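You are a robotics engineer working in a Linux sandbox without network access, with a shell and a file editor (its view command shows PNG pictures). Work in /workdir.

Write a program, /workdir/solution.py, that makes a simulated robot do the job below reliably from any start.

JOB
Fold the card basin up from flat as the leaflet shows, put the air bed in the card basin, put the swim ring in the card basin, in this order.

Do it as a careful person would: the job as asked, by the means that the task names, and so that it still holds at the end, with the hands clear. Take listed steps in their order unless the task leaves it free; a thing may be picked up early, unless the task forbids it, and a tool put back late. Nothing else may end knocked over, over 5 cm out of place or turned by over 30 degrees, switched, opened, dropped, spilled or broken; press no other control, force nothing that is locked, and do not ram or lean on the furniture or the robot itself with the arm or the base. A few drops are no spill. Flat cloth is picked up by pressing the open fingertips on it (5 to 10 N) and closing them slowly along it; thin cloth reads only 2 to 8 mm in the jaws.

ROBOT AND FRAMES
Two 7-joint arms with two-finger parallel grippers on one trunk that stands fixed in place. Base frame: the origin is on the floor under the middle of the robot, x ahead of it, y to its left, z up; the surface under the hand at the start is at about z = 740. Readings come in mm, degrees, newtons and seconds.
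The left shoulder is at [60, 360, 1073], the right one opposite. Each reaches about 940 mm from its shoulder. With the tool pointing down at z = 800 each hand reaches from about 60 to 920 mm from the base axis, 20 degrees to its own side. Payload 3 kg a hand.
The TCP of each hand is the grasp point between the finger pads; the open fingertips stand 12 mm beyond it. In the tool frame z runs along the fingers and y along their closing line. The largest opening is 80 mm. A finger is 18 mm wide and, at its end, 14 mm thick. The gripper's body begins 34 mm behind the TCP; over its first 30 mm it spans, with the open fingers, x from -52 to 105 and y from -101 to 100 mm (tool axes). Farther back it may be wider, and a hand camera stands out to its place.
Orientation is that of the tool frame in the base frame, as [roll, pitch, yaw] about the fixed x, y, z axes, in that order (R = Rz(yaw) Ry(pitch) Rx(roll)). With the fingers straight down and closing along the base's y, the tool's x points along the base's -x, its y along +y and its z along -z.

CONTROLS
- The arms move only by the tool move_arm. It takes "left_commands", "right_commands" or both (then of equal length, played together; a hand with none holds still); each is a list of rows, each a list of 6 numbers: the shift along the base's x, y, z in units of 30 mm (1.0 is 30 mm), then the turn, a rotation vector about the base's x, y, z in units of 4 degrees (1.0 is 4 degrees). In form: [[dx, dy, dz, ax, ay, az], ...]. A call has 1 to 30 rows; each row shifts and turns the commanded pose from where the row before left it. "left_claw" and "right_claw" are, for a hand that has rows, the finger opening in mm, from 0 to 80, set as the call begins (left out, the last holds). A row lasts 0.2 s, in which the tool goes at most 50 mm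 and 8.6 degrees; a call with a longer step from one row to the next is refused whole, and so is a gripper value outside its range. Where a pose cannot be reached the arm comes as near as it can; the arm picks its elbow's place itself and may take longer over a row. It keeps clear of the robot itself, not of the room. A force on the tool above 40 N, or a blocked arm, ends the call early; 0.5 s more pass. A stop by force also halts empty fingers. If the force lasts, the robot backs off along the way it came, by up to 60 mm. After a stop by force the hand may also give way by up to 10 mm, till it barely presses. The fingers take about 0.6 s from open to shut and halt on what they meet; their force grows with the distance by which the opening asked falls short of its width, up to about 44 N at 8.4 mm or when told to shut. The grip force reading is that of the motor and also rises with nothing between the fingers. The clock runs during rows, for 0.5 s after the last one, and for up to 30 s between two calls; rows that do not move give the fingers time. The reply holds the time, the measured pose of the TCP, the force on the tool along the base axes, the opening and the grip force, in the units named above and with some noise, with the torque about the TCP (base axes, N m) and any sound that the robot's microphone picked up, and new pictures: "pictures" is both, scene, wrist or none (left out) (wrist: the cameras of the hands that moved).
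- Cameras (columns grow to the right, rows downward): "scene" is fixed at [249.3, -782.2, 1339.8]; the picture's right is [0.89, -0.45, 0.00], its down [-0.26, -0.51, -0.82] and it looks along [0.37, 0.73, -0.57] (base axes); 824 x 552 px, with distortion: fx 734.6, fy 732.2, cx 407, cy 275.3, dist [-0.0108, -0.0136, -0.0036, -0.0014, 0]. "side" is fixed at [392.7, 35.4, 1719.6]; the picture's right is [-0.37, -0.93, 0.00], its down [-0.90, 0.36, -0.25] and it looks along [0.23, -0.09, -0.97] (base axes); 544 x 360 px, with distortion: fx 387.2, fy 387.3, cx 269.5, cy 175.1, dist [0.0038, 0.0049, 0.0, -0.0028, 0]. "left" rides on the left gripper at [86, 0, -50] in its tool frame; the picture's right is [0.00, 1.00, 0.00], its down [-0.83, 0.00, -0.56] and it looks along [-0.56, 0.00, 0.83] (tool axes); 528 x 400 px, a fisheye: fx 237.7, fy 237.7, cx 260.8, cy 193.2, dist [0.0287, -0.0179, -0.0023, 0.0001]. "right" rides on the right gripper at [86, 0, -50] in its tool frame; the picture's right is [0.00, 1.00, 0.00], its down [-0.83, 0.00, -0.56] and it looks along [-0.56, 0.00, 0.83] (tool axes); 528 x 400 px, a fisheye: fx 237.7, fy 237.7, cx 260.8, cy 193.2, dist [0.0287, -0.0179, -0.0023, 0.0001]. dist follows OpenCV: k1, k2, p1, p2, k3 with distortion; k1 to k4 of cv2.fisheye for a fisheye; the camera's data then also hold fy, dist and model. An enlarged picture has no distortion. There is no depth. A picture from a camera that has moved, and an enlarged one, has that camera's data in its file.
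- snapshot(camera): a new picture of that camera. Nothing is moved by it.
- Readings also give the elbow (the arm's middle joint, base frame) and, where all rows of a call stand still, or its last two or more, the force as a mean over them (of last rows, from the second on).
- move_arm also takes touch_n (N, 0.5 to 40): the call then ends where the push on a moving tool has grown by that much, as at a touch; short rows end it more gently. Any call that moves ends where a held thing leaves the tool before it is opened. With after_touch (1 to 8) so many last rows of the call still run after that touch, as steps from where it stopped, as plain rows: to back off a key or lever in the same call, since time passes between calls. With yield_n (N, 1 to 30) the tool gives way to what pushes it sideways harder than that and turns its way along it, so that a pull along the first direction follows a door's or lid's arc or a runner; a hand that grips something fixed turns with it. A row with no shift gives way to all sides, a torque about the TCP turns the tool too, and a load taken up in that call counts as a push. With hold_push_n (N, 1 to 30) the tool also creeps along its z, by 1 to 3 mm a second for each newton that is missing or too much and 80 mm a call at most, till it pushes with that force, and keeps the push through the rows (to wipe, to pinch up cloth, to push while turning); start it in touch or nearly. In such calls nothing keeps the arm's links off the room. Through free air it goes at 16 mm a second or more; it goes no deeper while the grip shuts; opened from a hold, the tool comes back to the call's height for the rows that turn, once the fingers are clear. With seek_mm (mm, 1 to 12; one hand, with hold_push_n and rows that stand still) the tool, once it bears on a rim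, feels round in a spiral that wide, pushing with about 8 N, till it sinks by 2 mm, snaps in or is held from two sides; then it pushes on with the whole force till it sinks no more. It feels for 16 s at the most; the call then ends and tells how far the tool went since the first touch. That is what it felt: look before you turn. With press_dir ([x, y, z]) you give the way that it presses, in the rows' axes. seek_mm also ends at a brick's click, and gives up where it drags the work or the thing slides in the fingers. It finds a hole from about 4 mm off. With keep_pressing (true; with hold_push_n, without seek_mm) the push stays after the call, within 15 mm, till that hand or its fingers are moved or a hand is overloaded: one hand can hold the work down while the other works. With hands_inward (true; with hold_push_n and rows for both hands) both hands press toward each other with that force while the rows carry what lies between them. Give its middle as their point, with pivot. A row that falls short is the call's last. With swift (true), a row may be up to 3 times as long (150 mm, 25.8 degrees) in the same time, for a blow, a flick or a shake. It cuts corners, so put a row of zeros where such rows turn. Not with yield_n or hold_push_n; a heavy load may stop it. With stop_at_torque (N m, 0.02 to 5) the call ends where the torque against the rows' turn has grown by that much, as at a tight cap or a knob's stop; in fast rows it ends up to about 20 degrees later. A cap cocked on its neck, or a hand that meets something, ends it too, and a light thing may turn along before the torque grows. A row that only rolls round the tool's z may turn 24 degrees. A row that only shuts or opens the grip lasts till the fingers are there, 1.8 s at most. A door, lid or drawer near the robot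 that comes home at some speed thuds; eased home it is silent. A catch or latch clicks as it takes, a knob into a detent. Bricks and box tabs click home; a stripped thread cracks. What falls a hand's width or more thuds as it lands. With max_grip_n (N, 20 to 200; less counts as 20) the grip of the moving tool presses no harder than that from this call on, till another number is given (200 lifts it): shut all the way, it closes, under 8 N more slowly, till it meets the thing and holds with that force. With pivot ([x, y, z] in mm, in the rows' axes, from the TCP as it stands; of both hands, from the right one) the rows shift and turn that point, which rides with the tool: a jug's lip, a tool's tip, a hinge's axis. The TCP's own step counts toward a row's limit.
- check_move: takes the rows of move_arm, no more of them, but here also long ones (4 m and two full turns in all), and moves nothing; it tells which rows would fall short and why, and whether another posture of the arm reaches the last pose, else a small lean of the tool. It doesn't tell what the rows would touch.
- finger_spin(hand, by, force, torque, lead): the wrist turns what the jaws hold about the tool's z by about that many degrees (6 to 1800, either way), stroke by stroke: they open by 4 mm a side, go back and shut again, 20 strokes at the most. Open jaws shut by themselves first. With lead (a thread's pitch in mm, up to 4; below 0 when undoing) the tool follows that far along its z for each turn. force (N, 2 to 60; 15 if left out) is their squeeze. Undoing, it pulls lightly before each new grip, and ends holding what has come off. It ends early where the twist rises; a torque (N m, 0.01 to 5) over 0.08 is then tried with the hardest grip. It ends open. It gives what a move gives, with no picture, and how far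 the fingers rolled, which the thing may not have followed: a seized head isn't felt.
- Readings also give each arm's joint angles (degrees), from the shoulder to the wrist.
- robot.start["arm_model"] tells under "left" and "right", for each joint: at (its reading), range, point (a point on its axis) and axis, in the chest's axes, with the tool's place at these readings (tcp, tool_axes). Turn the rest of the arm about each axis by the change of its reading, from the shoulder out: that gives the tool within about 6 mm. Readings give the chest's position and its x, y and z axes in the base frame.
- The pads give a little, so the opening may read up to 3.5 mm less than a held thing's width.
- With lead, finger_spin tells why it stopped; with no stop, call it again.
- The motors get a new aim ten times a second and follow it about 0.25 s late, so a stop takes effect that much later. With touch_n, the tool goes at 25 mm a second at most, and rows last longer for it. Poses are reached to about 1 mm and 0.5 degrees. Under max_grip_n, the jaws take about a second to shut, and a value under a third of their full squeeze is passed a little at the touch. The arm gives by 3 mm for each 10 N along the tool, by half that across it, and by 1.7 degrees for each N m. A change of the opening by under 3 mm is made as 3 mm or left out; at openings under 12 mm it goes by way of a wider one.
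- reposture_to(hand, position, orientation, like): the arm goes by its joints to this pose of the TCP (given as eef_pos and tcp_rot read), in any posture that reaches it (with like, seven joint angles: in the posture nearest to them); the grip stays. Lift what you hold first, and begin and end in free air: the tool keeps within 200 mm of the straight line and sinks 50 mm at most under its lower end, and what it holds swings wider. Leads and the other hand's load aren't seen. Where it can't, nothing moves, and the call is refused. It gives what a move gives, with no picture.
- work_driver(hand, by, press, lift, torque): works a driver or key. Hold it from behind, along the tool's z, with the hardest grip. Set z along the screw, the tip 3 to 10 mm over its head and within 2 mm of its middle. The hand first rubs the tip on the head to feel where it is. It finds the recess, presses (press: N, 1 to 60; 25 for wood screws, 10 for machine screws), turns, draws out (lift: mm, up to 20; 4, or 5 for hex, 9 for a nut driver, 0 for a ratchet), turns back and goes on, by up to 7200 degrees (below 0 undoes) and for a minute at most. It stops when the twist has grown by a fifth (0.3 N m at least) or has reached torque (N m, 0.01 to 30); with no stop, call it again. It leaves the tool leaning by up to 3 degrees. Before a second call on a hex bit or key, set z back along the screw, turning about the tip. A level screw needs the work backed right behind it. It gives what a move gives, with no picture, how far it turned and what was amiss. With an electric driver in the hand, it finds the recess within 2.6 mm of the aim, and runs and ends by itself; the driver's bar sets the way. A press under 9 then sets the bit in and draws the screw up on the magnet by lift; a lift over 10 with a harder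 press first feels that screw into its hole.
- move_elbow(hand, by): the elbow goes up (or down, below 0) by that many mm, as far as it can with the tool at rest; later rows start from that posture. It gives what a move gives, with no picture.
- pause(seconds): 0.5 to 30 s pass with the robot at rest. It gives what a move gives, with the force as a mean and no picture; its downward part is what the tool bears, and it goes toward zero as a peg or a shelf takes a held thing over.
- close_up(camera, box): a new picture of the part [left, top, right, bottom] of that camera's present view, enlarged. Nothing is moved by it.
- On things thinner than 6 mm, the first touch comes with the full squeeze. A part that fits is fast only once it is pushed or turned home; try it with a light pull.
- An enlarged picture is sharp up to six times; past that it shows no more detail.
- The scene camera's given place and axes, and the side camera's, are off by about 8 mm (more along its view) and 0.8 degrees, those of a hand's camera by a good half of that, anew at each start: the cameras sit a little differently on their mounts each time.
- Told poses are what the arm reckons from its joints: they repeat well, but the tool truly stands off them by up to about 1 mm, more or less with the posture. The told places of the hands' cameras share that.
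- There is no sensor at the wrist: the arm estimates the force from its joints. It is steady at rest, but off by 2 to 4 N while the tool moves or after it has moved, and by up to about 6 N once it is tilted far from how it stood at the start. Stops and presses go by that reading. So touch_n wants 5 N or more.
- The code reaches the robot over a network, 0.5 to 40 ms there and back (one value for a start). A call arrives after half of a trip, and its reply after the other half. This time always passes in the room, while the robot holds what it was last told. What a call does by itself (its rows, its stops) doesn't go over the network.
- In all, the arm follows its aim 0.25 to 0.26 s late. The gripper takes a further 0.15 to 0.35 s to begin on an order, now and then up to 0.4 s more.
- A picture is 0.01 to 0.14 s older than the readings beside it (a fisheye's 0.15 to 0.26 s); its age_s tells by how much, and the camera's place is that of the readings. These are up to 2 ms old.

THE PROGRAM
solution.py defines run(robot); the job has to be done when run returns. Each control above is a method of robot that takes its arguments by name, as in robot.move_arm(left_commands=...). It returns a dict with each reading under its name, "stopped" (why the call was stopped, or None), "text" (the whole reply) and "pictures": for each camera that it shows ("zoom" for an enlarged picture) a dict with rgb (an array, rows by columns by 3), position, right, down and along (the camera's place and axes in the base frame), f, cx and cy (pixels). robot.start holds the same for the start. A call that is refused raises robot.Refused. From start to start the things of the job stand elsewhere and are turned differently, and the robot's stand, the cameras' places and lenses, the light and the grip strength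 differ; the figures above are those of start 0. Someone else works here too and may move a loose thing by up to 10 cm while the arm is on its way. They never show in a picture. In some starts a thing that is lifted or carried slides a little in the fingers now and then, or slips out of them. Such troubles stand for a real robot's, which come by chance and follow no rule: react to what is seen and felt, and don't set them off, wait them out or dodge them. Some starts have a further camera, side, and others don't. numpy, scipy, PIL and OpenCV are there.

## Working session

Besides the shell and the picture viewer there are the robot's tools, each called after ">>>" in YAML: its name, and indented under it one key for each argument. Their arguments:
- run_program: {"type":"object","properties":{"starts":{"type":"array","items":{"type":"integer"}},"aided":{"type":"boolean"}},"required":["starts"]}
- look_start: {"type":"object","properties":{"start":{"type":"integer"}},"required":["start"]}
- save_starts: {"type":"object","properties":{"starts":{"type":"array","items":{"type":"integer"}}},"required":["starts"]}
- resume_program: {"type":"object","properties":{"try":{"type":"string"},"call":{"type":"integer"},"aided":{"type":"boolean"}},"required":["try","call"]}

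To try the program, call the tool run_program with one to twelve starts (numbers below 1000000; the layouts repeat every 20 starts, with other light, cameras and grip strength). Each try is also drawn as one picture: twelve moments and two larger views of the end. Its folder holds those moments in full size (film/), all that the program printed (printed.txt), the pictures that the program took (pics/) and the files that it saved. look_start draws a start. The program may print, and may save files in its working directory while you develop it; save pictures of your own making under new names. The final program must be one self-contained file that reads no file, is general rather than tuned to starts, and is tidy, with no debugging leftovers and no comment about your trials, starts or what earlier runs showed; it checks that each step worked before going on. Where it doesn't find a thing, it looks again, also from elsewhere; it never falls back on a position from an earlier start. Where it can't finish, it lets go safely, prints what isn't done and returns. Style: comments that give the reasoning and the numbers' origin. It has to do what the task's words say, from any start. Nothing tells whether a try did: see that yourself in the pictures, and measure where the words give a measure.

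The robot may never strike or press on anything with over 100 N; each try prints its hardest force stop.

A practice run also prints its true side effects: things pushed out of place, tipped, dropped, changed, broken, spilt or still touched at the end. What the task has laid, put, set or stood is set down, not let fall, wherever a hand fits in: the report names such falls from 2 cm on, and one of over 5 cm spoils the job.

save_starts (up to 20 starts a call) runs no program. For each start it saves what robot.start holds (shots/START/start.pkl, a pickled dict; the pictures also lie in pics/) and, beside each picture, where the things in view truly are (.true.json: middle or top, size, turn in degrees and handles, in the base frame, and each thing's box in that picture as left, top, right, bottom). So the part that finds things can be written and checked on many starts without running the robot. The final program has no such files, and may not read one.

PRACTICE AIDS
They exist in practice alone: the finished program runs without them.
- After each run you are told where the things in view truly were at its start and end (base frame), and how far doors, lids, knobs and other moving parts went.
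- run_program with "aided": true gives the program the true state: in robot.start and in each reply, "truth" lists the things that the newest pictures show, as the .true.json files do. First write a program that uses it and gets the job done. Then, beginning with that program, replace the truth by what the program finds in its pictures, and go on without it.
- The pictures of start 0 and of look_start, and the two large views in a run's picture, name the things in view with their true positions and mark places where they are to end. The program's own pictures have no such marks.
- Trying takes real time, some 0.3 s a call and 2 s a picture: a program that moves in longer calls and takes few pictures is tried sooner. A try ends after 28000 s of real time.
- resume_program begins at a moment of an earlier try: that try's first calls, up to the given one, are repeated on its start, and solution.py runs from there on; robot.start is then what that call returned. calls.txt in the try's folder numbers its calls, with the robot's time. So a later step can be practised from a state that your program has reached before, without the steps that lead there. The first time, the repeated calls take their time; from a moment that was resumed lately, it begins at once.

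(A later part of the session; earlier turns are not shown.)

>>> run_program:
  starts: [37,38,39,20,41,36]
  aided: true

```text
start 37: the program ran to its end; ended at 648 s after 390 calls; force stops 0; side effects: none; picture: runs/079_start37/film.png
truly, at the start (base frame, mm): card basin middle [541.0, 8.0, 741.0], turned 50.0 degrees; air bed middle [623.0, -210.0, 749.0], turned 155.0 degrees; card basin top [538.0, 11.0, 742.0], turned 50.0 degrees; swim ring middle [571.0, 335.0, 749.0], turned -59.0 degrees; card basin left front ear middle [527.0, -149.0, 741.0], turned to 0.0 degrees (shut 90.0, open 0.0); card basin front wall middle [611.0, -51.0, 741.0], turned to 0.0 degrees (shut 90.0, open 0.0); card basin right back ear middle [554.0, 165.0, 741.0], turned to 0.0 degrees (shut 90.0, open 0.0); card basin left outer wall middle [460.0, -87.0, 741.0], turned to 0.0 degrees (shut 90.0, open 0.0); card basin leaflet middle [867.0, -57.0, 873.0], turned -103.0 degrees; card basin left wall top middle [444.0, -107.0, 741.0], turned to 0.0 degrees (shut 90.0, open 0.0); card basin left inner wall middle [427.0, -126.0, 741.0], turned to 0.0 degrees (shut 90.0, open 0.0); card basin back wall middle [470.0, 67.0, 741.0], turned to 0.0 degrees (shut 90.0, open 0.0); card basin right outer wall middle [621.0, 103.0, 741.0], turned to 0.0 degrees (shut 90.0, open 0.0); card basin right wall top middle [638.0, 123.0, 741.0], turned to 0.0 degrees (shut 90.0, open 0.0); card basin right inner wall middle [654.0, 142.0, 741.0], turned to 0.0 degrees (shut 90.0, open 0.0); card basin right front ear middle [693.0, 48.0, 741.0], turned to 0.0 degrees (shut 90.0, open 0.0)
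truly, at the end (base frame, mm): card basin middle [475.0, 17.0, 741.0], turned -91.0 degrees; air bed middle [475.0, -18.0, 751.0], turned 88.0 degrees; card basin top [479.0, 16.0, 742.0], turned -91.0 degrees; swim ring middle [476.0, 61.0, 751.0], turned -141.0 degrees; card basin right wall top middle [473.0, -82.0, 788.0], turned to 89.0 degrees (shut 90.0, open 0.0); card basin left wall top middle [477.0, 115.0, 788.0], turned to 90.5 degrees (shut 90.0, open 0.0); card basin right outer wall middle [473.0, -85.0, 765.0], turned to 89.4 degrees (shut 90.0, open 0.0); card basin left outer wall middle [477.0, 118.0, 765.0], turned to 89.4 degrees (shut 90.0, open 0.0); card basin left front ear middle [439.0, 116.0, 763.0], turned to 89.6 degrees (shut 90.0, open 0.0); card basin right inner wall middle [473.0, -79.0, 765.0], turned to 90.1 degrees (shut 90.0, open 0.0); card basin right front ear middle [435.0, -81.0, 763.0], turned to 89.6 degrees (shut 90.0, open 0.0); card basin left inner wall middle [477.0, 112.0, 765.0], turned to 88.6 degrees (shut 90.0, open 0.0); card basin right back ear middle [512.0, -83.0, 763.0], turned to 89.6 degrees (shut 90.0, open 0.0); card basin left back ear middle [516.0, 114.0, 763.0], turned to 89.6 degrees (shut 90.0, open 0.0); card basin front wall middle [406.0, 18.0, 765.0], turned to 89.3 degrees (shut 90.0, open 0.0); card basin back wall middle [544.0, 15.0, 765.0], turned to 89.3 degrees (shut 90.0, open 0.0)
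truly, parts that move: card basin left front ear turns from 90 (shut) to 0 (open) degrees: 0 at the start, -9 to 151 on the way, 89.6 at the end; card basin front wall turns from 90 (shut) to 0 (open) degrees: 0 at the start, 0 to 145.2 on the way, 89.3 at the end; card basin right back ear turns from 90 (shut) to 0 (open) degrees: 0 at the start, -12.3 to 151 on the way, 89.6 at the end; card basin left outer wall turns from 90 (shut) to 0 (open) degrees: 0 at the start, 0 to 90.5 on the way, 89.4 at the end; card basin left wall top turns from 90 (shut) to 0 (open) degrees: 0 at the start, 0 to 103.8 on the way, 90.5 at the end; card basin left inner wall turns from 90 (shut) to 0 (open) degrees: 0 at the start, 0 to 103.2 on the way, 88.6 at the end; card basin back wall turns from 90 (shut) to 0 (open) degrees: 0 at the start, 0 to 146.8 on the way, 89.3 at the end; card basin right outer wall turns from 90 (shut) to 0 (open) degrees: 0 at the start, 0 to 90.5 on the way, 89.4 at the end
set the air bed aside: the air bed is not in the jaws
put the air bed in: a finger came down on something beside the air bed
Done: the basin is folded, with the air bed and the swim ring in it.

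start 38: the program ran to its end; ended at 656 s after 383 calls; force stops 1, the hardest at 40 N; side effects: none; picture: runs/079_start38/film.png
truly, at the start (base frame, mm): card basin middle [506.0, -2.0, 741.0], turned 129.0 degrees; air bed middle [566.0, -251.0, 749.0], turned 140.0 degrees; card basin top [503.0, -5.0, 742.0], turned 129.0 degrees; swim ring middle [532.0, 356.0, 749.0], turned -103.0 degrees; card basin right front ear middle [495.0, 155.0, 741.0], turned to 0.0 degrees (shut 90.0, open 0.0); card basin left back ear middle [518.0, -159.0, 741.0], turned to 0.0 degrees (shut 90.0, open 0.0); card basin left outer wall middle [586.0, -98.0, 741.0], turned to 0.0 degrees (shut 90.0, open 0.0); card basin left wall top middle [602.0, -118.0, 741.0], turned to 0.0 degrees (shut 90.0, open 0.0); card basin left inner wall middle [618.0, -138.0, 741.0], turned to 0.0 degrees (shut 90.0, open 0.0); card basin back wall middle [435.0, -61.0, 741.0], turned to 0.0 degrees (shut 90.0, open 0.0); card basin front wall middle [578.0, 56.0, 741.0], turned to 0.0 degrees (shut 90.0, open 0.0); card basin right inner wall middle [395.0, 133.0, 741.0], turned to 0.0 degrees (shut 90.0, open 0.0); card basin right wall top middle [411.0, 114.0, 741.0], turned to 0.0 degrees (shut 90.0, open 0.0); card basin left front ear middle [658.0, -44.0, 741.0], turned to 0.0 degrees (shut 90.0, open 0.0); card basin right outer wall middle [427.0, 94.0, 741.0], turned to 0.0 degrees (shut 90.0, open 0.0); card basin right back ear middle [355.0, 40.0, 741.0], turned to 0.0 degrees (shut 90.0, open 0.0)
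truly, at the end (base frame, mm): card basin middle [419.0, 22.0, 741.0], turned -90.0 degrees; air bed middle [418.0, -11.0, 751.0], turned 90.0 degrees; card basin top [423.0, 22.0, 742.0], turned -90.0 degrees; swim ring middle [420.0, 66.0, 751.0], turned 167.0 degrees; card basin right wall top middle [419.0, -77.0, 788.0], turned to 88.8 degrees (shut 90.0, open 0.0); card basin left wall top middle [419.0, 120.0, 788.0], turned to 88.2 degrees (shut 90.0, open 0.0); card basin right back ear middle [458.0, -77.0, 763.0], turned to 89.6 degrees (shut 90.0, open 0.0); card basin right outer wall middle [419.0, -79.0, 765.0], turned to 89.4 degrees (shut 90.0, open 0.0); card basin left back ear middle [458.0, 120.0, 763.0], turned to 89.6 degrees (shut 90.0, open 0.0); card basin left outer wall middle [419.0, 123.0, 765.0], turned to 89.4 degrees (shut 90.0, open 0.0); card basin right inner wall middle [419.0, -74.0, 765.0], turned to 90.3 degrees (shut 90.0, open 0.0); card basin left inner wall middle [419.0, 118.0, 765.0], turned to 90.9 degrees (shut 90.0, open 0.0); card basin right front ear middle [381.0, -77.0, 763.0], turned to 89.6 degrees (shut 90.0, open 0.0); card basin left front ear middle [381.0, 120.0, 763.0], turned to 89.6 degrees (shut 90.0, open 0.0); card basin back wall middle [488.0, 22.0, 765.0], turned to 89.3 degrees (shut 90.0, open 0.0); card basin front wall middle [350.0, 22.0, 765.0], turned to 89.3 degrees (shut 90.0, open 0.0)
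truly, parts that move: card basin right front ear turns from 90 (shut) to 0 (open) degrees: 0 at the start, -9.6 to 151.6 on the way, 89.6 at the end; card basin left back ear turns from 90 (shut) to 0 (open) degrees: 0 at the start, -6.4 to 152.5 on the way, 89.6 at the end; card basin left outer wall turns from 90 (shut) to 0 (open) degrees: 0 at the start, 0 to 90.5 on the way, 89.4 at the end; card basin left wall top turns from 90 (shut) to 0 (open) degrees: 0 at the start, 0 to 104 on the way, 88.2 at the end; card basin left inner wall turns from 90 (shut) to 0 (open) degrees: 0 at the start, 0 to 104.3 on the way, 90.9 at the end; card basin back wall turns from 90 (shut) to 0 (open) degrees: 0 at the start, 0 to 143.8 on the way, 89.3 at the end; card basin front wall turns from 90 (shut) to 0 (open) degrees: 0 at the start, 0 to 145.5 on the way, 89.3 at the end; card basin right inner wall turns from 90 (shut) to 0 (open) degrees: 0 at the start, 0 to 97.1 on the way, 90.3 at the end
lift the second long wall: stopped in row 4 (left hand): the force on the tool passed its limit at 40 N (the readings are from after the stop); the commanded pose is now the measured one
Done: the basin is folded, with the air bed and the swim ring in it.

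start 39: the program ran to its end; ended at 645 s after 380 calls; force stops 1, the hardest at 40 N; side effects: none; picture: runs/079_start39/film.png
truly, at the start (base frame, mm): card basin middle [572.0, -54.0, 741.0], turned -71.0 degrees; air bed middle [640.0, -287.0, 749.0], turned 135.0 degrees; card basin top [576.0, -53.0, 742.0], turned -71.0 degrees; swim ring middle [628.0, 300.0, 749.0], turned -109.0 degrees; card basin left inner wall middle [515.0, 112.0, 741.0], turned to 0.0 degrees (shut 90.0, open 0.0); card basin left wall top middle [523.0, 88.0, 741.0], turned to 0.0 degrees (shut 90.0, open 0.0); card basin left outer wall middle [532.0, 64.0, 741.0], turned to 0.0 degrees (shut 90.0, open 0.0); card basin left back ear middle [616.0, 97.0, 741.0], turned to 0.0 degrees (shut 90.0, open 0.0); card basin left front ear middle [445.0, 38.0, 741.0], turned to 0.0 degrees (shut 90.0, open 0.0); card basin right inner wall middle [630.0, -220.0, 741.0], turned to 0.0 degrees (shut 90.0, open 0.0); card basin right wall top middle [621.0, -196.0, 741.0], turned to 0.0 degrees (shut 90.0, open 0.0); card basin right outer wall middle [613.0, -172.0, 741.0], turned to 0.0 degrees (shut 90.0, open 0.0); card basin right front ear middle [529.0, -205.0, 741.0], turned to 0.0 degrees (shut 90.0, open 0.0); card basin back wall middle [659.0, -24.0, 741.0], turned to -0.0 degrees (shut 90.0, open 0.0); card basin right back ear middle [700.0, -146.0, 741.0], turned to 0.0 degrees (shut 90.0, open 0.0); card basin front wall middle [485.0, -84.0, 741.0], turned to 0.0 degrees (shut 90.0, open 0.0)
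truly, at the end (base frame, mm): card basin middle [464.0, 23.0, 741.0], turned 91.0 degrees; air bed middle [462.0, -8.0, 751.0], turned 91.0 degrees; card basin top [460.0, 23.0, 742.0], turned 91.0 degrees; swim ring middle [462.0, 68.0, 751.0], turned 162.0 degrees; card basin left wall top middle [466.0, -76.0, 788.0], turned to 88.9 degrees (shut 90.0, open 0.0); card basin right wall top middle [462.0, 122.0, 788.0], turned to 88.8 degrees (shut 90.0, open 0.0); card basin left outer wall middle [466.0, -78.0, 765.0], turned to 89.4 degrees (shut 90.0, open 0.0); card basin left back ear middle [427.0, -76.0, 763.0], turned to 89.6 degrees (shut 90.0, open 0.0); card basin left inner wall middle [466.0, -73.0, 765.0], turned to 90.2 degrees (shut 90.0, open 0.0); card basin right outer wall middle [462.0, 124.0, 765.0], turned to 89.4 degrees (shut 90.0, open 0.0); card basin right inner wall middle [462.0, 119.0, 765.0], turned to 90.3 degrees (shut 90.0, open 0.0); card basin right back ear middle [424.0, 121.0, 763.0], turned to 89.6 degrees (shut 90.0, open 0.0); card basin left front ear middle [504.0, -75.0, 763.0], turned to 89.6 degrees (shut 90.0, open 0.0); card basin right front ear middle [501.0, 123.0, 763.0], turned to 89.6 degrees (shut 90.0, open 0.0); card basin back wall middle [395.0, 22.0, 765.0], turned to 89.3 degrees (shut 90.0, open 0.0); card basin front wall middle [533.0, 25.0, 765.0], turned to 89.3 degrees (shut 90.0, open 0.0)
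truly, parts that move: card basin left inner wall turns from 90 (shut) to 0 (open) degrees: 0 at the start, 0 to 95.6 on the way, 90.2 at the end; card basin left wall top turns from 90 (shut) to 0 (open) degrees: 0 at the start, 0 to 104 on the way, 88.9 at the end; card basin left outer wall turns from 90 (shut) to 0 (open) degrees: 0 at the start, 0 to 90.5 on the way, 89.4 at the end; card basin left back ear turns from 90 (shut) to 0 (open) degrees: 0 at the start, -10.7 to 153.4 on the way, 89.6 at the end; card basin left front ear turns from 90 (shut) to 0 (open) degrees: 0 at the start, -10.7 to 153.2 on the way, 89.6 at the end; card basin right inner wall turns from 90 (shut) to 0 (open) degrees: 0 at the start, 0 to 104.5 on the way, 90.3 at the end; card basin right wall top turns from 90 (shut) to 0 (open) degrees: 0 at the start, 0 to 104 on the way, 88.8 at the end; card basin right outer wall turns from 90 (shut) to 0 (open) degrees: 0 at the start, 0 to 90.5 on the way, 89.4 at the end
lift the second long wall: stopped in row 5 (left hand): the force on the tool passed its limit at 40 N (the readings are from after the stop); the commanded pose is now the measured one
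put the air bed in: a finger came down on something beside the air bed
Done: the basin is folded, with the air bed and the swim ring in it.

start 20: the program ran to its end; ended at 665 s after 389 calls; force stops 0; side effects: none; picture: runs/079_start20/film.png
truly, at the start (base frame, mm): card basin middle [687.0, -103.0, 741.0], turned -135.0 degrees; air bed middle [637.0, -419.0, 749.0], turned 126.0 degrees; card basin top [690.0, -106.0, 742.0], turned -135.0 degrees; swim ring middle [621.0, 143.0, 749.0], turned -82.0 degrees; card basin front wall middle [622.0, -37.0, 741.0], turned to 0.0 degrees (shut 90.0, open 0.0); card basin right inner wall middle [562.0, -226.0, 741.0], turned to 0.0 degrees (shut 90.0, open 0.0); card basin left front ear middle [715.0, 52.0, 741.0], turned to 0.0 degrees (shut 90.0, open 0.0); card basin right back ear middle [659.0, -258.0, 741.0], turned to 0.0 degrees (shut 90.0, open 0.0); card basin right wall top middle [580.0, -208.0, 741.0], turned to 0.0 degrees (shut 90.0, open 0.0); card basin right outer wall middle [598.0, -190.0, 741.0], turned to 0.0 degrees (shut 90.0, open 0.0); card basin right front ear middle [532.0, -129.0, 741.0], turned to 0.0 degrees (shut 90.0, open 0.0); card basin left outer wall middle [776.0, -16.0, 741.0], turned to 0.0 degrees (shut 90.0, open 0.0); card basin back wall middle [752.0, -169.0, 741.0], turned to -0.0 degrees (shut 90.0, open 0.0); card basin left wall top middle [794.0, 3.0, 741.0], turned to 0.0 degrees (shut 90.0, open 0.0); card basin left inner wall middle [812.0, 20.0, 741.0], turned to 0.0 degrees (shut 90.0, open 0.0)
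truly, at the end (base frame, mm): card basin middle [523.0, 16.0, 741.0], turned 90.0 degrees; air bed middle [523.0, -20.0, 751.0], turned 90.0 degrees; card basin top [519.0, 16.0, 742.0], turned 90.0 degrees; swim ring middle [521.0, 59.0, 751.0], turned -171.0 degrees; card basin right wall top middle [522.0, 114.0, 788.0], turned to 89.0 degrees (shut 90.0, open 0.0); card basin left wall top middle [523.0, -83.0, 788.0], turned to 88.7 degrees (shut 90.0, open 0.0); card basin right outer wall middle [522.0, 117.0, 765.0], turned to 89.5 degrees (shut 90.0, open 0.0); card basin left outer wall middle [523.0, -85.0, 765.0], turned to 89.4 degrees (shut 90.0, open 0.0); card basin right back ear middle [484.0, 114.0, 763.0], turned to 89.6 degrees (shut 90.0, open 0.0); card basin right inner wall middle [522.0, 112.0, 765.0], turned to 91.5 degrees (shut 90.0, open 0.0); card basin left back ear middle [484.0, -83.0, 763.0], turned to 89.6 degrees (shut 90.0, open 0.0); card basin left inner wall middle [523.0, -81.0, 765.0], turned to 91.4 degrees (shut 90.0, open 0.0); card basin right front ear middle [561.0, 114.0, 763.0], turned to 89.6 degrees (shut 90.0, open 0.0); card basin left front ear middle [561.0, -83.0, 763.0], turned to 89.6 degrees (shut 90.0, open 0.0); card basin back wall middle [454.0, 15.0, 765.0], turned to 89.3 degrees (shut 90.0, open 0.0); card basin front wall middle [591.0, 16.0, 765.0], turned to 89.3 degrees (shut 90.0, open 0.0)
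truly, parts that move: card basin front wall turns from 90 (shut) to 0 (open) degrees: 0 at the start, 0 to 145.2 on the way, 89.3 at the end; card basin right inner wall turns from 90 (shut) to 0 (open) degrees: 0 at the start, 0 to 105.1 on the way, 91.5 at the end; card basin left front ear turns from 90 (shut) to 0 (open) degrees: 0 at the start, -9 to 152.8 on the way, 89.6 at the end; card basin right back ear turns from 90 (shut) to 0 (open) degrees: 0 at the start, -10.4 to 151.9 on the way, 89.6 at the end; card basin right wall top turns from 90 (shut) to 0 (open) degrees: 0 at the start, 0 to 103.7 on the way, 89 at the end; card basin right outer wall turns from 90 (shut) to 0 (open) degrees: 0 at the start, -0.1 to 90.5 on the way, 89.5 at the end; card basin right front ear turns from 90 (shut) to 0 (open) degrees: 0 at the start, -9 to 153 on the way, 89.6 at the end; card basin left outer wall turns from 90 (shut) to 0 (open) degrees: 0 at the start, 0 to 90.5 on the way, 89.4 at the end
Done: the basin is folded, with the air bed and the swim ring in it.

start 41: the program ran to its end; ended at 702 s after 403 calls; force stops 0; side effects: none; picture: runs/079_start41/film.png
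truly, at the start (base frame, mm): card basin middle [516.0, -136.0, 741.0], turned 108.0 degrees; air bed middle [545.0, -416.0, 749.0], turned 168.0 degrees; card basin top [513.0, -137.0, 742.0], turned 108.0 degrees; swim ring middle [525.0, 131.0, 749.0], turned -93.0 degrees; card basin right front ear middle [564.0, 14.0, 741.0], turned to 0.0 degrees (shut 90.0, open 0.0); card basin right inner wall middle [463.0, 31.0, 741.0], turned to 0.0 degrees (shut 90.0, open 0.0); card basin left back ear middle [469.0, -286.0, 741.0], turned to 0.0 degrees (shut 90.0, open 0.0); card basin right wall top middle [471.0, 7.0, 741.0], turned to 0.0 degrees (shut 90.0, open 0.0); card basin right outer wall middle [479.0, -18.0, 741.0], turned to 0.0 degrees (shut 90.0, open 0.0); card basin left wall top middle [562.0, -279.0, 741.0], turned to 0.0 degrees (shut 90.0, open 0.0); card basin left outer wall middle [554.0, -255.0, 741.0], turned to 0.0 degrees (shut 90.0, open 0.0); card basin left inner wall middle [570.0, -303.0, 741.0], turned to 0.0 degrees (shut 90.0, open 0.0); card basin back wall middle [429.0, -164.0, 741.0], turned to -0.0 degrees (shut 90.0, open 0.0); card basin right back ear middle [391.0, -41.0, 741.0], turned to 0.0 degrees (shut 90.0, open 0.0); card basin front wall middle [604.0, -108.0, 741.0], turned to 0.0 degrees (shut 90.0, open 0.0); card basin leaflet middle [786.0, -94.0, 873.0], turned -79.0 degrees
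truly, at the end (base frame, mm): card basin middle [411.0, 23.0, 741.0], turned -90.0 degrees; air bed middle [411.0, -10.0, 751.0], turned 90.0 degrees; card basin top [415.0, 23.0, 742.0], turned -90.0 degrees; swim ring middle [413.0, 70.0, 751.0], turned 177.0 degrees; card basin left wall top middle [411.0, 122.0, 788.0], turned to 89.2 degrees (shut 90.0, open 0.0); card basin right wall top middle [410.0, -76.0, 788.0], turned to 89.0 degrees (shut 90.0, open 0.0); card basin left back ear middle [450.0, 121.0, 763.0], turned to 89.6 degrees (shut 90.0, open 0.0); card basin right back ear middle [449.0, -76.0, 763.0], turned to 89.6 degrees (shut 90.0, open 0.0); card basin left outer wall middle [411.0, 124.0, 765.0], turned to 89.5 degrees (shut 90.0, open 0.0); card basin right outer wall middle [410.0, -78.0, 765.0], turned to 89.4 degrees (shut 90.0, open 0.0); card basin left inner wall middle [411.0, 119.0, 765.0], turned to 91.1 degrees (shut 90.0, open 0.0); card basin right inner wall middle [410.0, -73.0, 765.0], turned to 90.1 degrees (shut 90.0, open 0.0); card basin left front ear middle [373.0, 122.0, 763.0], turned to 89.6 degrees (shut 90.0, open 0.0); card basin right front ear middle [372.0, -76.0, 763.0], turned to 89.6 degrees (shut 90.0, open 0.0); card basin back wall middle [480.0, 23.0, 765.0], turned to 89.3 degrees (shut 90.0, open 0.0); card basin front wall middle [342.0, 23.0, 765.0], turned to 89.3 degrees (shut 90.0, open 0.0)
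truly, parts that move: card basin right front ear turns from 90 (shut) to 0 (open) degrees: 0 at the start, -8.8 to 153.6 on the way, 89.6 at the end; card basin right inner wall turns from 90 (shut) to 0 (open) degrees: 0 at the start, 0 to 102.6 on the way, 90.1 at the end; card basin left back ear turns from 90 (shut) to 0 (open) degrees: 0 at the start, -9.8 to 151.4 on the way, 89.6 at the end; card basin right wall top turns from 90 (shut) to 0 (open) degrees: 0 at the start, 0 to 104.1 on the way, 89 at the end; card basin right outer wall turns from 90 (shut) to 0 (open) degrees: 0 at the start, -0.2 to 90.5 on the way, 89.4 at the end; card basin left wall top turns from 90 (shut) to 0 (open) degrees: 0 at the start, 0 to 103.9 on the way, 89.2 at the end; card basin left outer wall turns from 90 (shut) to 0 (open) degrees: 0 at the start, 0 to 90.5 on the way, 89.5 at the end; card basin left inner wall turns from 90 (shut) to 0 (open) degrees: 0 at the start, 0 to 103.9 on the way, 91.1 at the end
Done: the basin is folded, with the air bed and the swim ring in it.

start 36: the program ran to its end; ended at 640 s after 369 calls; force stops 0; side effects: none; picture: runs/079_start36/film.png
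truly, at the start (base frame, mm): card basin middle [576.0, -58.0, 741.0], turned -84.0 degrees; air bed middle [497.0, -294.0, 749.0], turned -83.0 degrees; card basin top [580.0, -58.0, 742.0], turned -84.0 degrees; swim ring middle [532.0, 343.0, 749.0], turned -87.0 degrees; card basin left inner wall middle [557.0, 116.0, 741.0], turned to 0.0 degrees (shut 90.0, open 0.0); card basin right front ear middle [501.0, -196.0, 741.0], turned to 0.0 degrees (shut 90.0, open 0.0); card basin left wall top middle [559.0, 91.0, 741.0], turned to 0.0 degrees (shut 90.0, open 0.0); card basin left outer wall middle [562.0, 65.0, 741.0], turned to 0.0 degrees (shut 90.0, open 0.0); card basin left front ear middle [472.0, 59.0, 741.0], turned to 0.0 degrees (shut 90.0, open 0.0); card basin right wall top middle [593.0, -208.0, 741.0], turned to 0.0 degrees (shut 90.0, open 0.0); card basin right outer wall middle [590.0, -182.0, 741.0], turned to 0.0 degrees (shut 90.0, open 0.0); card basin right inner wall middle [596.0, -233.0, 741.0], turned to 0.0 degrees (shut 90.0, open 0.0); card basin left back ear middle [652.0, 80.0, 741.0], turned to 0.0 degrees (shut 90.0, open 0.0); card basin front wall middle [485.0, -69.0, 741.0], turned to 0.0 degrees (shut 90.0, open 0.0); card basin right back ear middle [681.0, -176.0, 741.0], turned to 0.0 degrees (shut 90.0, open 0.0); card basin back wall middle [668.0, -48.0, 741.0], turned to -0.0 degrees (shut 90.0, open 0.0)
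truly, at the end (base frame, mm): card basin middle [422.0, 17.0, 741.0], turned 85.0 degrees; air bed middle [421.0, -19.0, 751.0], turned -95.0 degrees; card basin top [418.0, 17.0, 742.0], turned 85.0 degrees; swim ring middle [427.0, 60.0, 751.0], turned 178.0 degrees; card basin right wall top middle [430.0, 115.0, 788.0], turned to 89.2 degrees (shut 90.0, open 0.0); card basin left wall top middle [414.0, -82.0, 788.0], turned to 89.5 degrees (shut 90.0, open 0.0); card basin left front ear middle [453.0, -84.0, 763.0], turned to 89.6 degrees (shut 90.0, open 0.0); card basin right outer wall middle [430.0, 118.0, 765.0], turned to 89.5 degrees (shut 90.0, open 0.0); card basin left outer wall middle [414.0, -84.0, 765.0], turned to 89.4 degrees (shut 90.0, open 0.0); card basin right inner wall middle [430.0, 113.0, 765.0], turned to 91.3 degrees (shut 90.0, open 0.0); card basin right front ear middle [469.0, 112.0, 763.0], turned to 89.6 degrees (shut 90.0, open 0.0); card basin left inner wall middle [415.0, -79.0, 765.0], turned to 90.2 degrees (shut 90.0, open 0.0); card basin right back ear middle [392.0, 118.0, 763.0], turned to 89.6 degrees (shut 90.0, open 0.0); card basin left back ear middle [376.0, -78.0, 763.0], turned to 89.6 degrees (shut 90.0, open 0.0); card basin front wall middle [491.0, 11.0, 765.0], turned to 89.3 degrees (shut 90.0, open 0.0); card basin back wall middle [354.0, 22.0, 765.0], turned to 89.3 degrees (shut 90.0, open 0.0)
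truly, parts that move: card basin left inner wall turns from 90 (shut) to 0 (open) degrees: 0 at the start, 0 to 104 on the way, 90.2 at the end; card basin right front ear turns from 90 (shut) to 0 (open) degrees: 0 at the start, -8.9 to 152.9 on the way, 89.6 at the end; card basin left wall top turns from 90 (shut) to 0 (open) degrees: 0 at the start, 0 to 104.1 on the way, 89.5 at the end; card basin left outer wall turns from 90 (shut) to 0 (open) degrees: 0 at the start, 0 to 90.5 on the way, 89.4 at the end; card basin left front ear turns from 90 (shut) to 0 (open) degrees: 0 at the start, -8.9 to 152.2 on the way, 89.6 at the end; card basin right wall top turns from 90 (shut) to 0 (open) degrees: 0 at the start, 0 to 103.7 on the way, 89.2 at the end; card basin right outer wall turns from 90 (shut) to 0 (open) degrees: 0 at the start, 0 to 90.5 on the way, 89.5 at the end; card basin right inner wall turns from 90 (shut) to 0 (open) degrees: 0 at the start, 0 to 107 on the way, 91.3 at the end
Done: the basin is folded, with the air bed and the swim ring in it.
```

```bash
cd /workdir && ./trb 079; echo; for s in 37 38 39; do echo "######## $s"; grep -n -B9 -A6 '^!!' runs/079_start$s/log.txt | grep -v "Done" | cut -c1-210 | sed 's/ E 0 0 0 0 R 0 0 0 L 0 0 0//' | head -70; done
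```

```text
### runs/079_start20/
### runs/079_start36/
### runs/079_start37/
!! set the air bed aside: the air bed is not in the jaws
!! put the air bed in: a finger came down on something beside the air bed
### runs/079_start38/
#85 [154] ease_off:961 l:(408,106,754) F(-2,-1,1) w76.0 s32(140,-73,32,-4) r:(324,-4,778) F(0,-1,2) w1.9 s28(143,-98,42,42) >> stopped in row 4 (left hand): the force on the tool passed its limit at 40 N 
!! lift the second long wall: stopped in row 4 (left hand): the force on the tool passed its limit at 40 N 
### runs/079_start39/
#70 [134] ease_off:961 l:(458,105,755) F(0,0,0) w76.2 s45(133,-78,44,-7) r:(375,-5,778) F(0,-1,-3) w1.9 s29(138,-98,41,36) >> stopped in row 5 (left hand): the force on the tool passed its limit at 40 N 
!! lift the second long wall: stopped in row 5 (left hand): the force on the tool passed its limit at 40 N 
!! put the air bed in: a finger came down on something beside the air bed
### runs/079_start41/
0.012 0.012 0.012 0.012 0.012 0.017 
######## 37
88-#99 [175] stand_by:665 l:(451,218,900) F(0,-1,-2) w79.9 s48(148,-62,56,-27) 
89-#100 [176] stand_by:665 r:(452,-181,900) F(-1,0,0) w80.0 s47(145,-61,56,-23) 
90-== #103 look est (471.1,17.7,-0.0) W 58 59   bed(620,-210)e(-3,0) ring(573,334)e(2,-1)
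91-        true (470.0,18.0,0.0) W 58 58 E 1 0 0 0 R 0 0 0 L 0 0 0
92-#104 [180] hover_over:798 r:(620,-209,870) F(2,2,-1) w80.0 s48(116,-60,59,-15) 
93-#107 [182] pick_up:834 r:(622,-210,776) F(0,1,0) w66.0 s48(113,-68,52,-10) 
94-#108 [184] pick_up:836 r:(622,-209,757) F(1,0,0) w66.0 s48(112,-70,51,-9) 
95-#109 [187] pick_up:839 r:(623,-210,757) F(0,0,0) w0.0 s47(112,-70,51,-9) 
96-#110 [189] pick_up:841 r:(623,-210,757) F(0,0,0) w79.5 s47(112,-70,51,-9) 
97:!! set the air bed aside: the air bed is not in the jaws
98-#111 [191] let_go:776 r:(622,-210,802) F(2,0,-1) w79.5 s48(114,-66,54,-10) 
99-#115 [193] stand_by:661 r:(622,-210,870) F(-1,0,1) w79.5 s47(116,-60,58,-13) 
100-#116 [195] stand_by:662 l:(451,218,900) F(1,-2,-1) w79.9 s48(148,-62,56,-27) r:(451,-183,900) F(2,0,-1) w79.5 s46(146,-61,55,-23) 
101-#117 [195] stand_by:665 l:(451,218,900) F(1,-2,-1) w79.9 s48(148,-62,56,-27) 
102-#118 [196] stand_by:665 r:(451,-182,900) F(2,0,0) w79.5 s47(146,-62,56,-23) 
103-== #121 look est (471.0,17.8,-0.1) W 58 59   bed(683,-163)e(-3,1) ring(573,334)e(2,-1)
--
277-#321 [569] stand_by:661 l:(407,93,870) F(-1,-1,-2) w29.8 s42(145,-65,49,-9) r:(475,-82,871) F(1,0,1) w29.5 s67(131,-77,71,82) 
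278-#322 [572] stand_by:662 l:(457,217,900) F(-1,0,0) w79.6 s47(147,-62,56,-28) r:(457,-184,901) F(2,-1,-2) w80.0 s75(143,-78,79,-16) 
279-#323 [572] stand_by:665 l:(457,217,900) F(-1,0,0) w79.6 s48(147,-62,56,-27) 
280-#324 [574] stand_by:665 r:(457,-183,900) F(0,-1,0) w80.0 s47(144,-62,56,-24) 
281-== #327 look est (475.0,16.0,-1.3) W 90 90 E 90 90 90 90 R 90 90 90 L 90 90 90   bed(683,-163)e(-3,1) ring(573,334)e(2,-1)
282-        true (475.0,17.0,-1.0) W 89 89 E 90 90 90 90 R 89 89 90 L 89 90 89
283-#328 [577] hover_over:798 r:(683,-162,870) F(0,-2,1) w80.0 s49(99,-58,64,-13) 
284-#331 [580] pick_up:834 r:(686,-163,776) F(0,1,1) w66.0 s49(96,-64,56,-9) 
285-#332 [581] pick_up:836 r:(686,-164,772) F(2,-2,-2) w66.0 s49(96,-64,56,-9) >> stopped in row 3 (right hand): the force on the tool changed by as much as was asked; the commanded pose now lies on the row's l
286:!! put the air bed in: a finger came down on something beside the air bed
287-#333 [583] let_go:776 r:(685,-164,817) F(0,-1,0) w66.0 s48(98,-60,58,-10) 
288-#334 [584] stand_by:661 r:(686,-164,870) F(0,1,1) w66.0 s48(99,-57,62,-11) 
289-#335 [586] stand_by:662 l:(455,216,900) F(0,-1,-1) w79.6 s48(147,-62,56,-27) r:(454,-184,900) F(0,2,0) w80.0 s45(145,-60,54,-24) 
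290-#336 [586] stand_by:665 l:(455,216,900) F(0,-1,-1) w79.6 s48(147,-62,56,-27) 
291-#337 [587] stand_by:665 r:(454,-184,900) F(-1,-1,1) w80.0 s47(145,-62,56,-24) 
292-== #340 look est (475.1,16.8,-1.3) W 90 90 E 90 90 90 90 R 90 90 90 L 90 90 90   bed(684,-163)e(-2,1) ring(573,334)e(2,-1)
--
323-#379 [638] set_down:859 l:(476,60,758) F(1,0,1) w52.5 s50(126,-77,50,-8) 
324-#380 [640] set_down:861 l:(476,59,758) F(1,-1,0) w68.5 s50(126,-77,50,-8) 
325-#381 [642] set_down:862 l:(476,60,870) F(-1,0,-2) w68.5 s49(130,-64,57,-14) 
326-#384 [644] stand_by:661 
327-#385 [645] stand_by:662 l:(455,216,900) F(0,-2,0) w80.0 s50(147,-64,58,-26) r:(455,-184,899) F(0,1,0) w80.0 s47(145,-62,56,-23) 
328-#386 [646] stand_by:665 l:(455,216,900) F(-1,-2,-1) w80.0 s49(147,-63,57,-27) 
329-#387 [647] stand_by:665 r:(455,-184,900) F(0,1,0) w80.0 s46(145,-61,55,-24) 
330-== #390 look est (475.1,15.8,-1.2) W 90 90 E 90 90 90 90 R 90 90 90 L 90 90 90   bed(476,-13)e(1,5) ring(476,60)e(0,-1)
331-        true (475.0,17.0,-1.0) W 89 89 E 90 90 90 90 R 89 89 90 L 89 90 89
######## 38
67-#77 [145] scoop:1038 l:(408,106,754) F(-3,6,23) w76.0 s32(140,-73,32,-3) r:(352,-3,790) F(-3,0,0) w79.8 s27(141,-98,42,40) 
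68-#78 [146] scoop:1038 l:(408,106,754) F(-3,6,23) w76.0 s32(140,-73,32,-3) r:(360,-3,792) F(-3,-1,1) w79.8 s27(140,-94,40,35) 
69-#79 [147] scoop:1044 l:(408,106,754) F(-3,5,23) w76.0 s32(140,-73,32,-3) r:(351,-4,788) F(-2,0,0) w60.0 s28(141,-95,40,37) 
70-#80 [149] scoop:1044 l:(408,106,754) F(-3,5,23) w76.0 s32(140,-73,32,-3) r:(341,-3,785) F(-1,2,1) w40.3 s28(142,-96,41,38) 
71-#81 [150] scoop:1044 l:(408,106,754) F(-3,5,23) w76.0 s32(140,-73,32,-3) r:(335,-4,782) F(0,0,0) w24.7 s28(142,-96,41,40) 
72-#82 [151] scoop:1044 l:(408,106,754) F(-3,5,23) w76.0 s32(140,-73,32,-3) r:(328,-3,779) F(-1,0,-1) w11.8 s28(142,-97,42,41) 
73-#83 [152] scoop:1046 l:(408,106,754) F(-3,5,23) w76.0 s32(140,-73,32,-3) r:(324,-4,778) F(-1,1,0) w11.8 s28(142,-97,42,42) 
74-#84 [153] shut_on_wall:1011 l:(408,106,754) F(-3,5,23) w76.0 s32(140,-73,32,-3) r:(325,-4,778) F(4,-2,2) w1.9 s28(142,-98,42,42) 
75-#85 [154] ease_off:961 l:(408,106,754) F(-2,-1,1) w76.0 s32(140,-73,32,-4) r:(324,-4,778) F(0,-1,2) w1.9 s28(143,-98,42,42) >> stopped in row 4 (left hand): the force on the tool passed its limit at 40 N (th
76:!! lift the second long wall: stopped in row 4 (left hand): the force on the tool passed its limit at 40 N (the readings are from after the stop); the commanded pose is now the measured one
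77-#86 [156] let_go:776 l:(408,106,799) F(0,1,-1) w76.0 s30(144,-63,33,-10) r:(324,-4,778) F(1,-1,2) w1.9 s28(143,-98,42,42) 
78-#87 [158] let_go:776 l:(408,106,798) F(-1,1,2) w76.0 s30(144,-63,33,-10) r:(307,-4,819) F(1,-1,1) w29.6 s23(147,-88,39,38) 
79-#88 [159] stand_by:661 l:(408,106,870) F(-2,0,0) w76.0 s28(147,-49,39,-19) r:(307,-3,870) F(0,-1,0) w29.6 s13(150,-72,33,27) 
80-#89 [161] stand_by:662 l:(450,251,900) F(-2,1,-2) w79.8 s34(151,-52,46,-38) r:(449,-148,900) F(1,1,0) w80.2 s34(144,-50,46,-27) 
81-#90 [162] stand_by:665 l:(450,251,900) F(-1,1,0) w79.8 s35(151,-52,46,-37) 
82-#91 [162] stand_by:665 r:(450,-149,900) F(0,1,2) w80.2 s34(144,-50,46,-26) 
--
322-#372 [647] set_down:859 l:(419,67,759) F(-1,-1,2) w52.1 s48(134,-80,47,0) 
323-#373 [648] set_down:861 l:(419,68,759) F(-1,-1,2) w68.0 s48(134,-80,47,0) 
324-#374 [650] set_down:862 l:(419,68,870) F(-1,1,1) w68.0 s47(139,-65,54,-8) 
325-#377 [652] stand_by:661 
326-#378 [654] stand_by:662 l:(451,224,900) F(0,-1,0) w80.2 s50(148,-64,58,-27) r:(450,-177,900) F(1,0,0) w80.2 s47(145,-62,56,-22) 
327-#379 [654] stand_by:665 l:(450,223,900) F(0,3,0) w80.2 s49(148,-63,57,-28) 
328-#380 [655] stand_by:665 r:(450,-177,900) F(0,-1,0) w80.2 s46(145,-61,55,-23) 
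329-== #383 look est (419.1,23.0,0.2) W 90 90 E 90 90 90 90 R 90 90 90 L 90 90 90   bed(418,-3)e(0,8) ring(420,69)e(0,3)
330-        true (419.0,22.0,0.0) W 89 89 E 90 90 90 90 R 89 89 90 L 89 88 91
######## 39
54-#62 [125] scoop:1038 l:(459,105,754) F(-2,4,20) w76.2 s45(133,-78,44,-7) r:(402,-4,791) F(-4,0,-3) w80.0 s28(136,-98,41,34) 
55-#63 [126] scoop:1038 l:(459,105,754) F(-2,4,20) w76.2 s45(133,-78,44,-7) r:(411,-5,793) F(-3,1,-1) w80.0 s28(135,-94,39,28) 
56-#64 [127] scoop:1044 l:(459,105,755) F(-2,4,19) w76.2 s45(133,-78,44,-7) r:(401,-5,788) F(-2,1,-1) w60.2 s28(136,-95,39,30) 
57-#65 [129] scoop:1044 l:(459,105,755) F(-1,4,19) w76.2 s45(133,-78,44,-7) r:(392,-5,785) F(-1,1,-2) w40.3 s29(137,-96,40,32) 
58-#66 [130] scoop:1044 l:(459,105,755) F(-1,4,19) w76.2 s45(133,-78,44,-7) r:(384,-5,782) F(-1,1,-3) w24.6 s29(137,-97,40,33) 
59-#67 [130] scoop:1044 l:(459,105,755) F(-1,4,19) w76.2 s45(133,-78,44,-7) r:(379,-5,780) F(0,0,-3) w11.8 s29(138,-97,41,34) 
60-#68 [131] scoop:1046 l:(459,105,755) F(-1,3,19) w76.2 s45(133,-78,44,-7) r:(375,-5,778) F(-1,0,-2) w11.8 s29(138,-98,41,35) 
61-#69 [132] shut_on_wall:1011 l:(459,105,755) F(-1,4,19) w76.2 s45(133,-78,44,-7) r:(375,-5,778) F(3,1,-1) w1.9 s29(138,-98,41,35) 
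62-#70 [134] ease_off:961 l:(458,105,755) F(0,0,0) w76.2 s45(133,-78,44,-7) r:(375,-5,778) F(0,-1,-3) w1.9 s29(138,-98,41,36) >> stopped in row 5 (left hand): the force on the tool passed its limit at 40 N (the
63:!! lift the second long wall: stopped in row 5 (left hand): the force on the tool passed its limit at 40 N (the readings are from after the stop); the commanded pose is now the measured one
64-#71 [136] let_go:776 l:(458,105,800) F(0,-1,0) w76.2 s43(136,-71,46,-11) r:(375,-5,778) F(1,1,-3) w1.9 s29(138,-98,41,36) 
65-#72 [138] let_go:776 l:(459,105,800) F(0,-1,0) w76.2 s43(136,-71,46,-11) r:(358,-5,819) F(0,0,-2) w29.8 s24(142,-89,38,32) 
66-#73 [139] stand_by:661 l:(458,105,870) F(-1,0,0) w76.2 s43(138,-62,51,-16) r:(358,-4,870) F(-1,2,-2) w29.8 s17(145,-76,34,23) 
67-#74 [140] stand_by:662 l:(450,251,900) F(1,-1,0) w80.0 s46(150,-61,54,-32) r:(450,-150,900) F(0,1,0) w80.0 s33(145,-49,45,-28) 
68-#75 [141] stand_by:665 l:(450,250,899) F(1,0,0) w80.0 s45(150,-60,54,-32) 
69-#76 [142] stand_by:665 r:(450,-150,900) F(1,2,1) w80.0 s33(145,-49,45,-27) 
--
273-#311 [565] stand_by:661 l:(393,97,870) F(-1,0,0) w29.8 s42(147,-65,48,-6) r:(468,-75,871) F(0,-1,-2) w29.4 s67(132,-77,72,81) 
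274-#312 [568] stand_by:662 l:(450,223,900) F(0,0,1) w80.0 s46(149,-62,55,-28) r:(449,-177,901) F(0,1,-1) w80.0 s75(144,-78,80,-15) 
275-#313 [569] stand_by:665 l:(450,223,900) F(0,0,1) w80.0 s49(148,-63,57,-28) 
276-#314 [570] stand_by:665 r:(450,-177,900) F(-2,0,0) w80.0 s47(145,-62,56,-23) 
277-== #317 look est (462.9,26.0,0.8) W 90 90 E 90 90 90 90 R 90 90 90 L 90 90 90   bed(638,-285)e(-2,2) ring(625,299)e(-3,-1)
278-        true (464.0,23.0,1.0) W 89 89 E 90 90 90 90 R 89 89 90 L 89 89 90
279-#318 [574] hover_over:798 r:(638,-285,870) F(-1,1,0) w80.0 s46(116,-58,57,-4) 
280-#321 [576] pick_up:834 r:(639,-286,776) F(-2,1,0) w65.9 s46(113,-66,50,2) 
281-#322 [578] pick_up:836 r:(639,-286,771) F(0,-2,-1) w65.9 s46(113,-67,50,2) >> stopped in row 3 (right hand): the force on the tool changed by as much as was asked; the commanded pose now lies on the row's l
282:!! put the air bed in: a finger came down on something beside the air bed
283-#323 [580] let_go:776 r:(640,-287,816) F(0,0,-1) w65.9 s44(115,-62,52,0) 
284-#324 [580] stand_by:661 r:(639,-286,870) F(-1,-1,-2) w65.9 s44(116,-57,56,-2) 
285-#325 [582] stand_by:662 l:(450,226,900) F(1,1,0) w80.0 s49(148,-63,57,-28) r:(450,-174,900) F(0,0,0) w80.0 s45(145,-60,54,-22) 
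286-#326 [583] stand_by:665 l:(450,226,900) F(0,1,0) w80.0 s49(148,-63,57,-28) 
287-#327 [584] stand_by:665 r:(450,-174,900) F(-1,0,-1) w80.0 s45(145,-60,54,-23) 
288-== #330 look est (463.1,26.4,0.9) W 90 90 E 90 90 90 90 R 90 90 90 L 90 90 90   bed(618,-224)e(-1,0) ring(625,300)e(-3,0)
--
319-#369 [636] set_down:859 l:(463,70,759) F(0,0,0) w52.2 s49(129,-78,49,-5) 
320-#370 [638] set_down:861 l:(463,70,759) F(1,0,1) w68.2 s49(129,-78,49,-5) 
321-#371 [639] set_down:862 l:(462,70,870) F(0,-1,-1) w68.2 s48(133,-64,56,-11) 
322-#374 [641] stand_by:661 
323-#375 [643] stand_by:662 l:(450,226,900) F(0,-1,0) w80.0 s49(148,-64,57,-27) r:(450,-174,900) F(0,0,0) w80.0 s47(145,-61,56,-22) 
324-#376 [644] stand_by:665 l:(450,226,900) F(0,0,0) w80.0 s49(148,-63,57,-28) 
325-#377 [644] stand_by:665 r:(450,-174,900) F(-1,0,0) w80.0 s45(145,-60,55,-22) 
326-== #380 look est (463.2,26.2,0.9) W 90 90 E 90 90 90 90 R 90 90 90 L 90 90 90   bed(463,-2)e(1,6) ring(462,69)e(0,1)
327-        true (464.0,23.0,1.0) W 89 89 E 90 90 90 90 R 89 89 90 L 89 89 90
```

```bash
cd /workdir && sed -n '292,322p' runs/079_start37/log.txt | cut -c1-200; sed -n '325,345p' runs/079_start37/calls.txt | cut -c1-260; ls runs/079_start37/pics | grep -E "^3[2-4]" | head -30; grep -n "air bed" runs/079_start37/pics/*.true.json 2>/dev/null | head -2
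```

```text
== #340 look est (475.1,16.8,-1.3) W 90 90 E 90 90 90 90 R 90 90 90 L 90 90 90   bed(684,-163)e(-2,1) ring(573,334)e(2,-1)
        true (475.0,17.0,-1.0) W 89 89 E 90 90 90 90 R 89 89 90 L 89 90 89
#341 [591] hover_over:798 r:(684,-162,869) F(-1,-3,1) w80.0 s49(99,-58,63,-12) 
#344 [593] pick_up:834 r:(686,-164,777) F(-1,0,0) w66.0 s50(96,-64,57,-9) 
#345 [595] pick_up:836 r:(685,-164,757) F(-1,2,3) w66.0 s49(96,-66,55,-8) 
#346 [597] pick_up:839 r:(686,-164,757) F(1,-2,2) w39.4 s49(96,-66,55,-8) 
#347 [598] carry:850 r:(685,-164,827) F(2,-3,-2) w39.4 s49(98,-61,60,-10) 
#348 [599] put_in:914 l:(455,312,900) F(1,-1,-1) w79.6 s51(151,-65,58,-38) r:(685,-164,827) F(0,0,0) w39.4 s49(98,-61,60,-10) 
#349 [604] carry:850 r:(475,-18,827) F(0,-1,0) w39.4 s37(125,-57,45,78) 
#   unmoved left 0.0
#   unmoved right 0.0
#353 [606] carry:850 r:(475,-18,782) F(0,-1,1) w39.4 s38(123,-63,43,81) 
#354 [607] set_down:859 r:(475,-18,758) F(0,0,2) w39.4 s38(122,-65,41,82) 
#355 [609] set_down:861 r:(475,-18,758) F(0,-1,0) w54.5 s38(122,-65,41,82) 
#356 [611] set_down:862 r:(475,-18,870) F(1,-2,1) w54.5 s36(126,-52,48,75) 
#359 [612] stand_by:661 
#360 [615] stand_by:662 l:(455,217,900) F(1,0,-1) w79.6 s48(147,-63,57,-27) r:(456,-183,900) F(2,0,0) w80.0 s51(144,-64,59,-22) 
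#361 [616] stand_by:665 l:(455,217,900) F(1,0,-1) w79.6 s48(147,-63,57,-27) 
#362 [617] stand_by:665 r:(454,-183,900) F(0,-1,0) w80.0 s47(145,-62,56,-23) 
== #365 look est (475.2,16.1,-1.4) W 90 90 E 90 90 90 90 R 90 90 90 L 90 90 90   bed(476,-12)e(1,6) ring(573,334)e(2,-1)
        true (475.0,17.0,-1.0) W 89 89 E 90 90 90 90 R 89 89 90 L 89 90 89
#366 [621] hover_over:798 l:(573,334,870) F(0,-1,-1) w79.6 s36(131,-53,47,39) 
#369 [624] pick_up:834 l:(572,335,777) F(0,-1,-1) w79.6 s37(128,-66,41,46) 
#370 [625] pick_up:836 l:(572,336,757) F(0,2,0) w79.6 s37(127,-68,39,47) 
#371 [627] pick_up:839 l:(572,336,757) F(0,2,0) w53.4 s37(127,-68,39,47) 
#372 [629] carry:850 l:(571,336,827) F(0,-2,-2) w53.4 s36(130,-58,44,42) 
#373 [630] put_in:914 l:(571,336,827) F(0,-1,-1) w53.4 s36(130,-59,44,42) r:(454,-270,900) F(0,-1,0) w80.0 s49(150,-64,57,-33) 
#374 [635] carry:850 l:(476,60,826) F(-1,0,-2) w52.5 s50(129,-70,54,-12) 
#   unmoved left 0.007
#   unmoved right 0.0
#378 [637] carry:850 l:(476,60,782) F(0,0,0) w52.5 s50(127,-75,51,-9) 
325 574.8 s pause
326 574.8 s snapshot
327 574.8 s snapshot
328 577.4 s move_arm
329 578.4 s pause
330 578.4 s snapshot
331 580.0 s move_arm
332 581.1 s move_arm
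333 582.9 s move_arm
334 583.8 s move_arm
335 585.7 s move_arm
336 586.4 s reposture_to
337 587.2 s reposture_to
338 588.2 s pause
339 588.2 s snapshot
340 588.2 s snapshot
341 590.7 s move_arm
342 591.7 s pause
343 591.7 s snapshot
344 593.3 s move_arm
345 594.6 s move_arm
323_right.json
323_right.png
343_left.json
343_left.png
344_right.json
344_right.png
349_left.json
349_left.png
```

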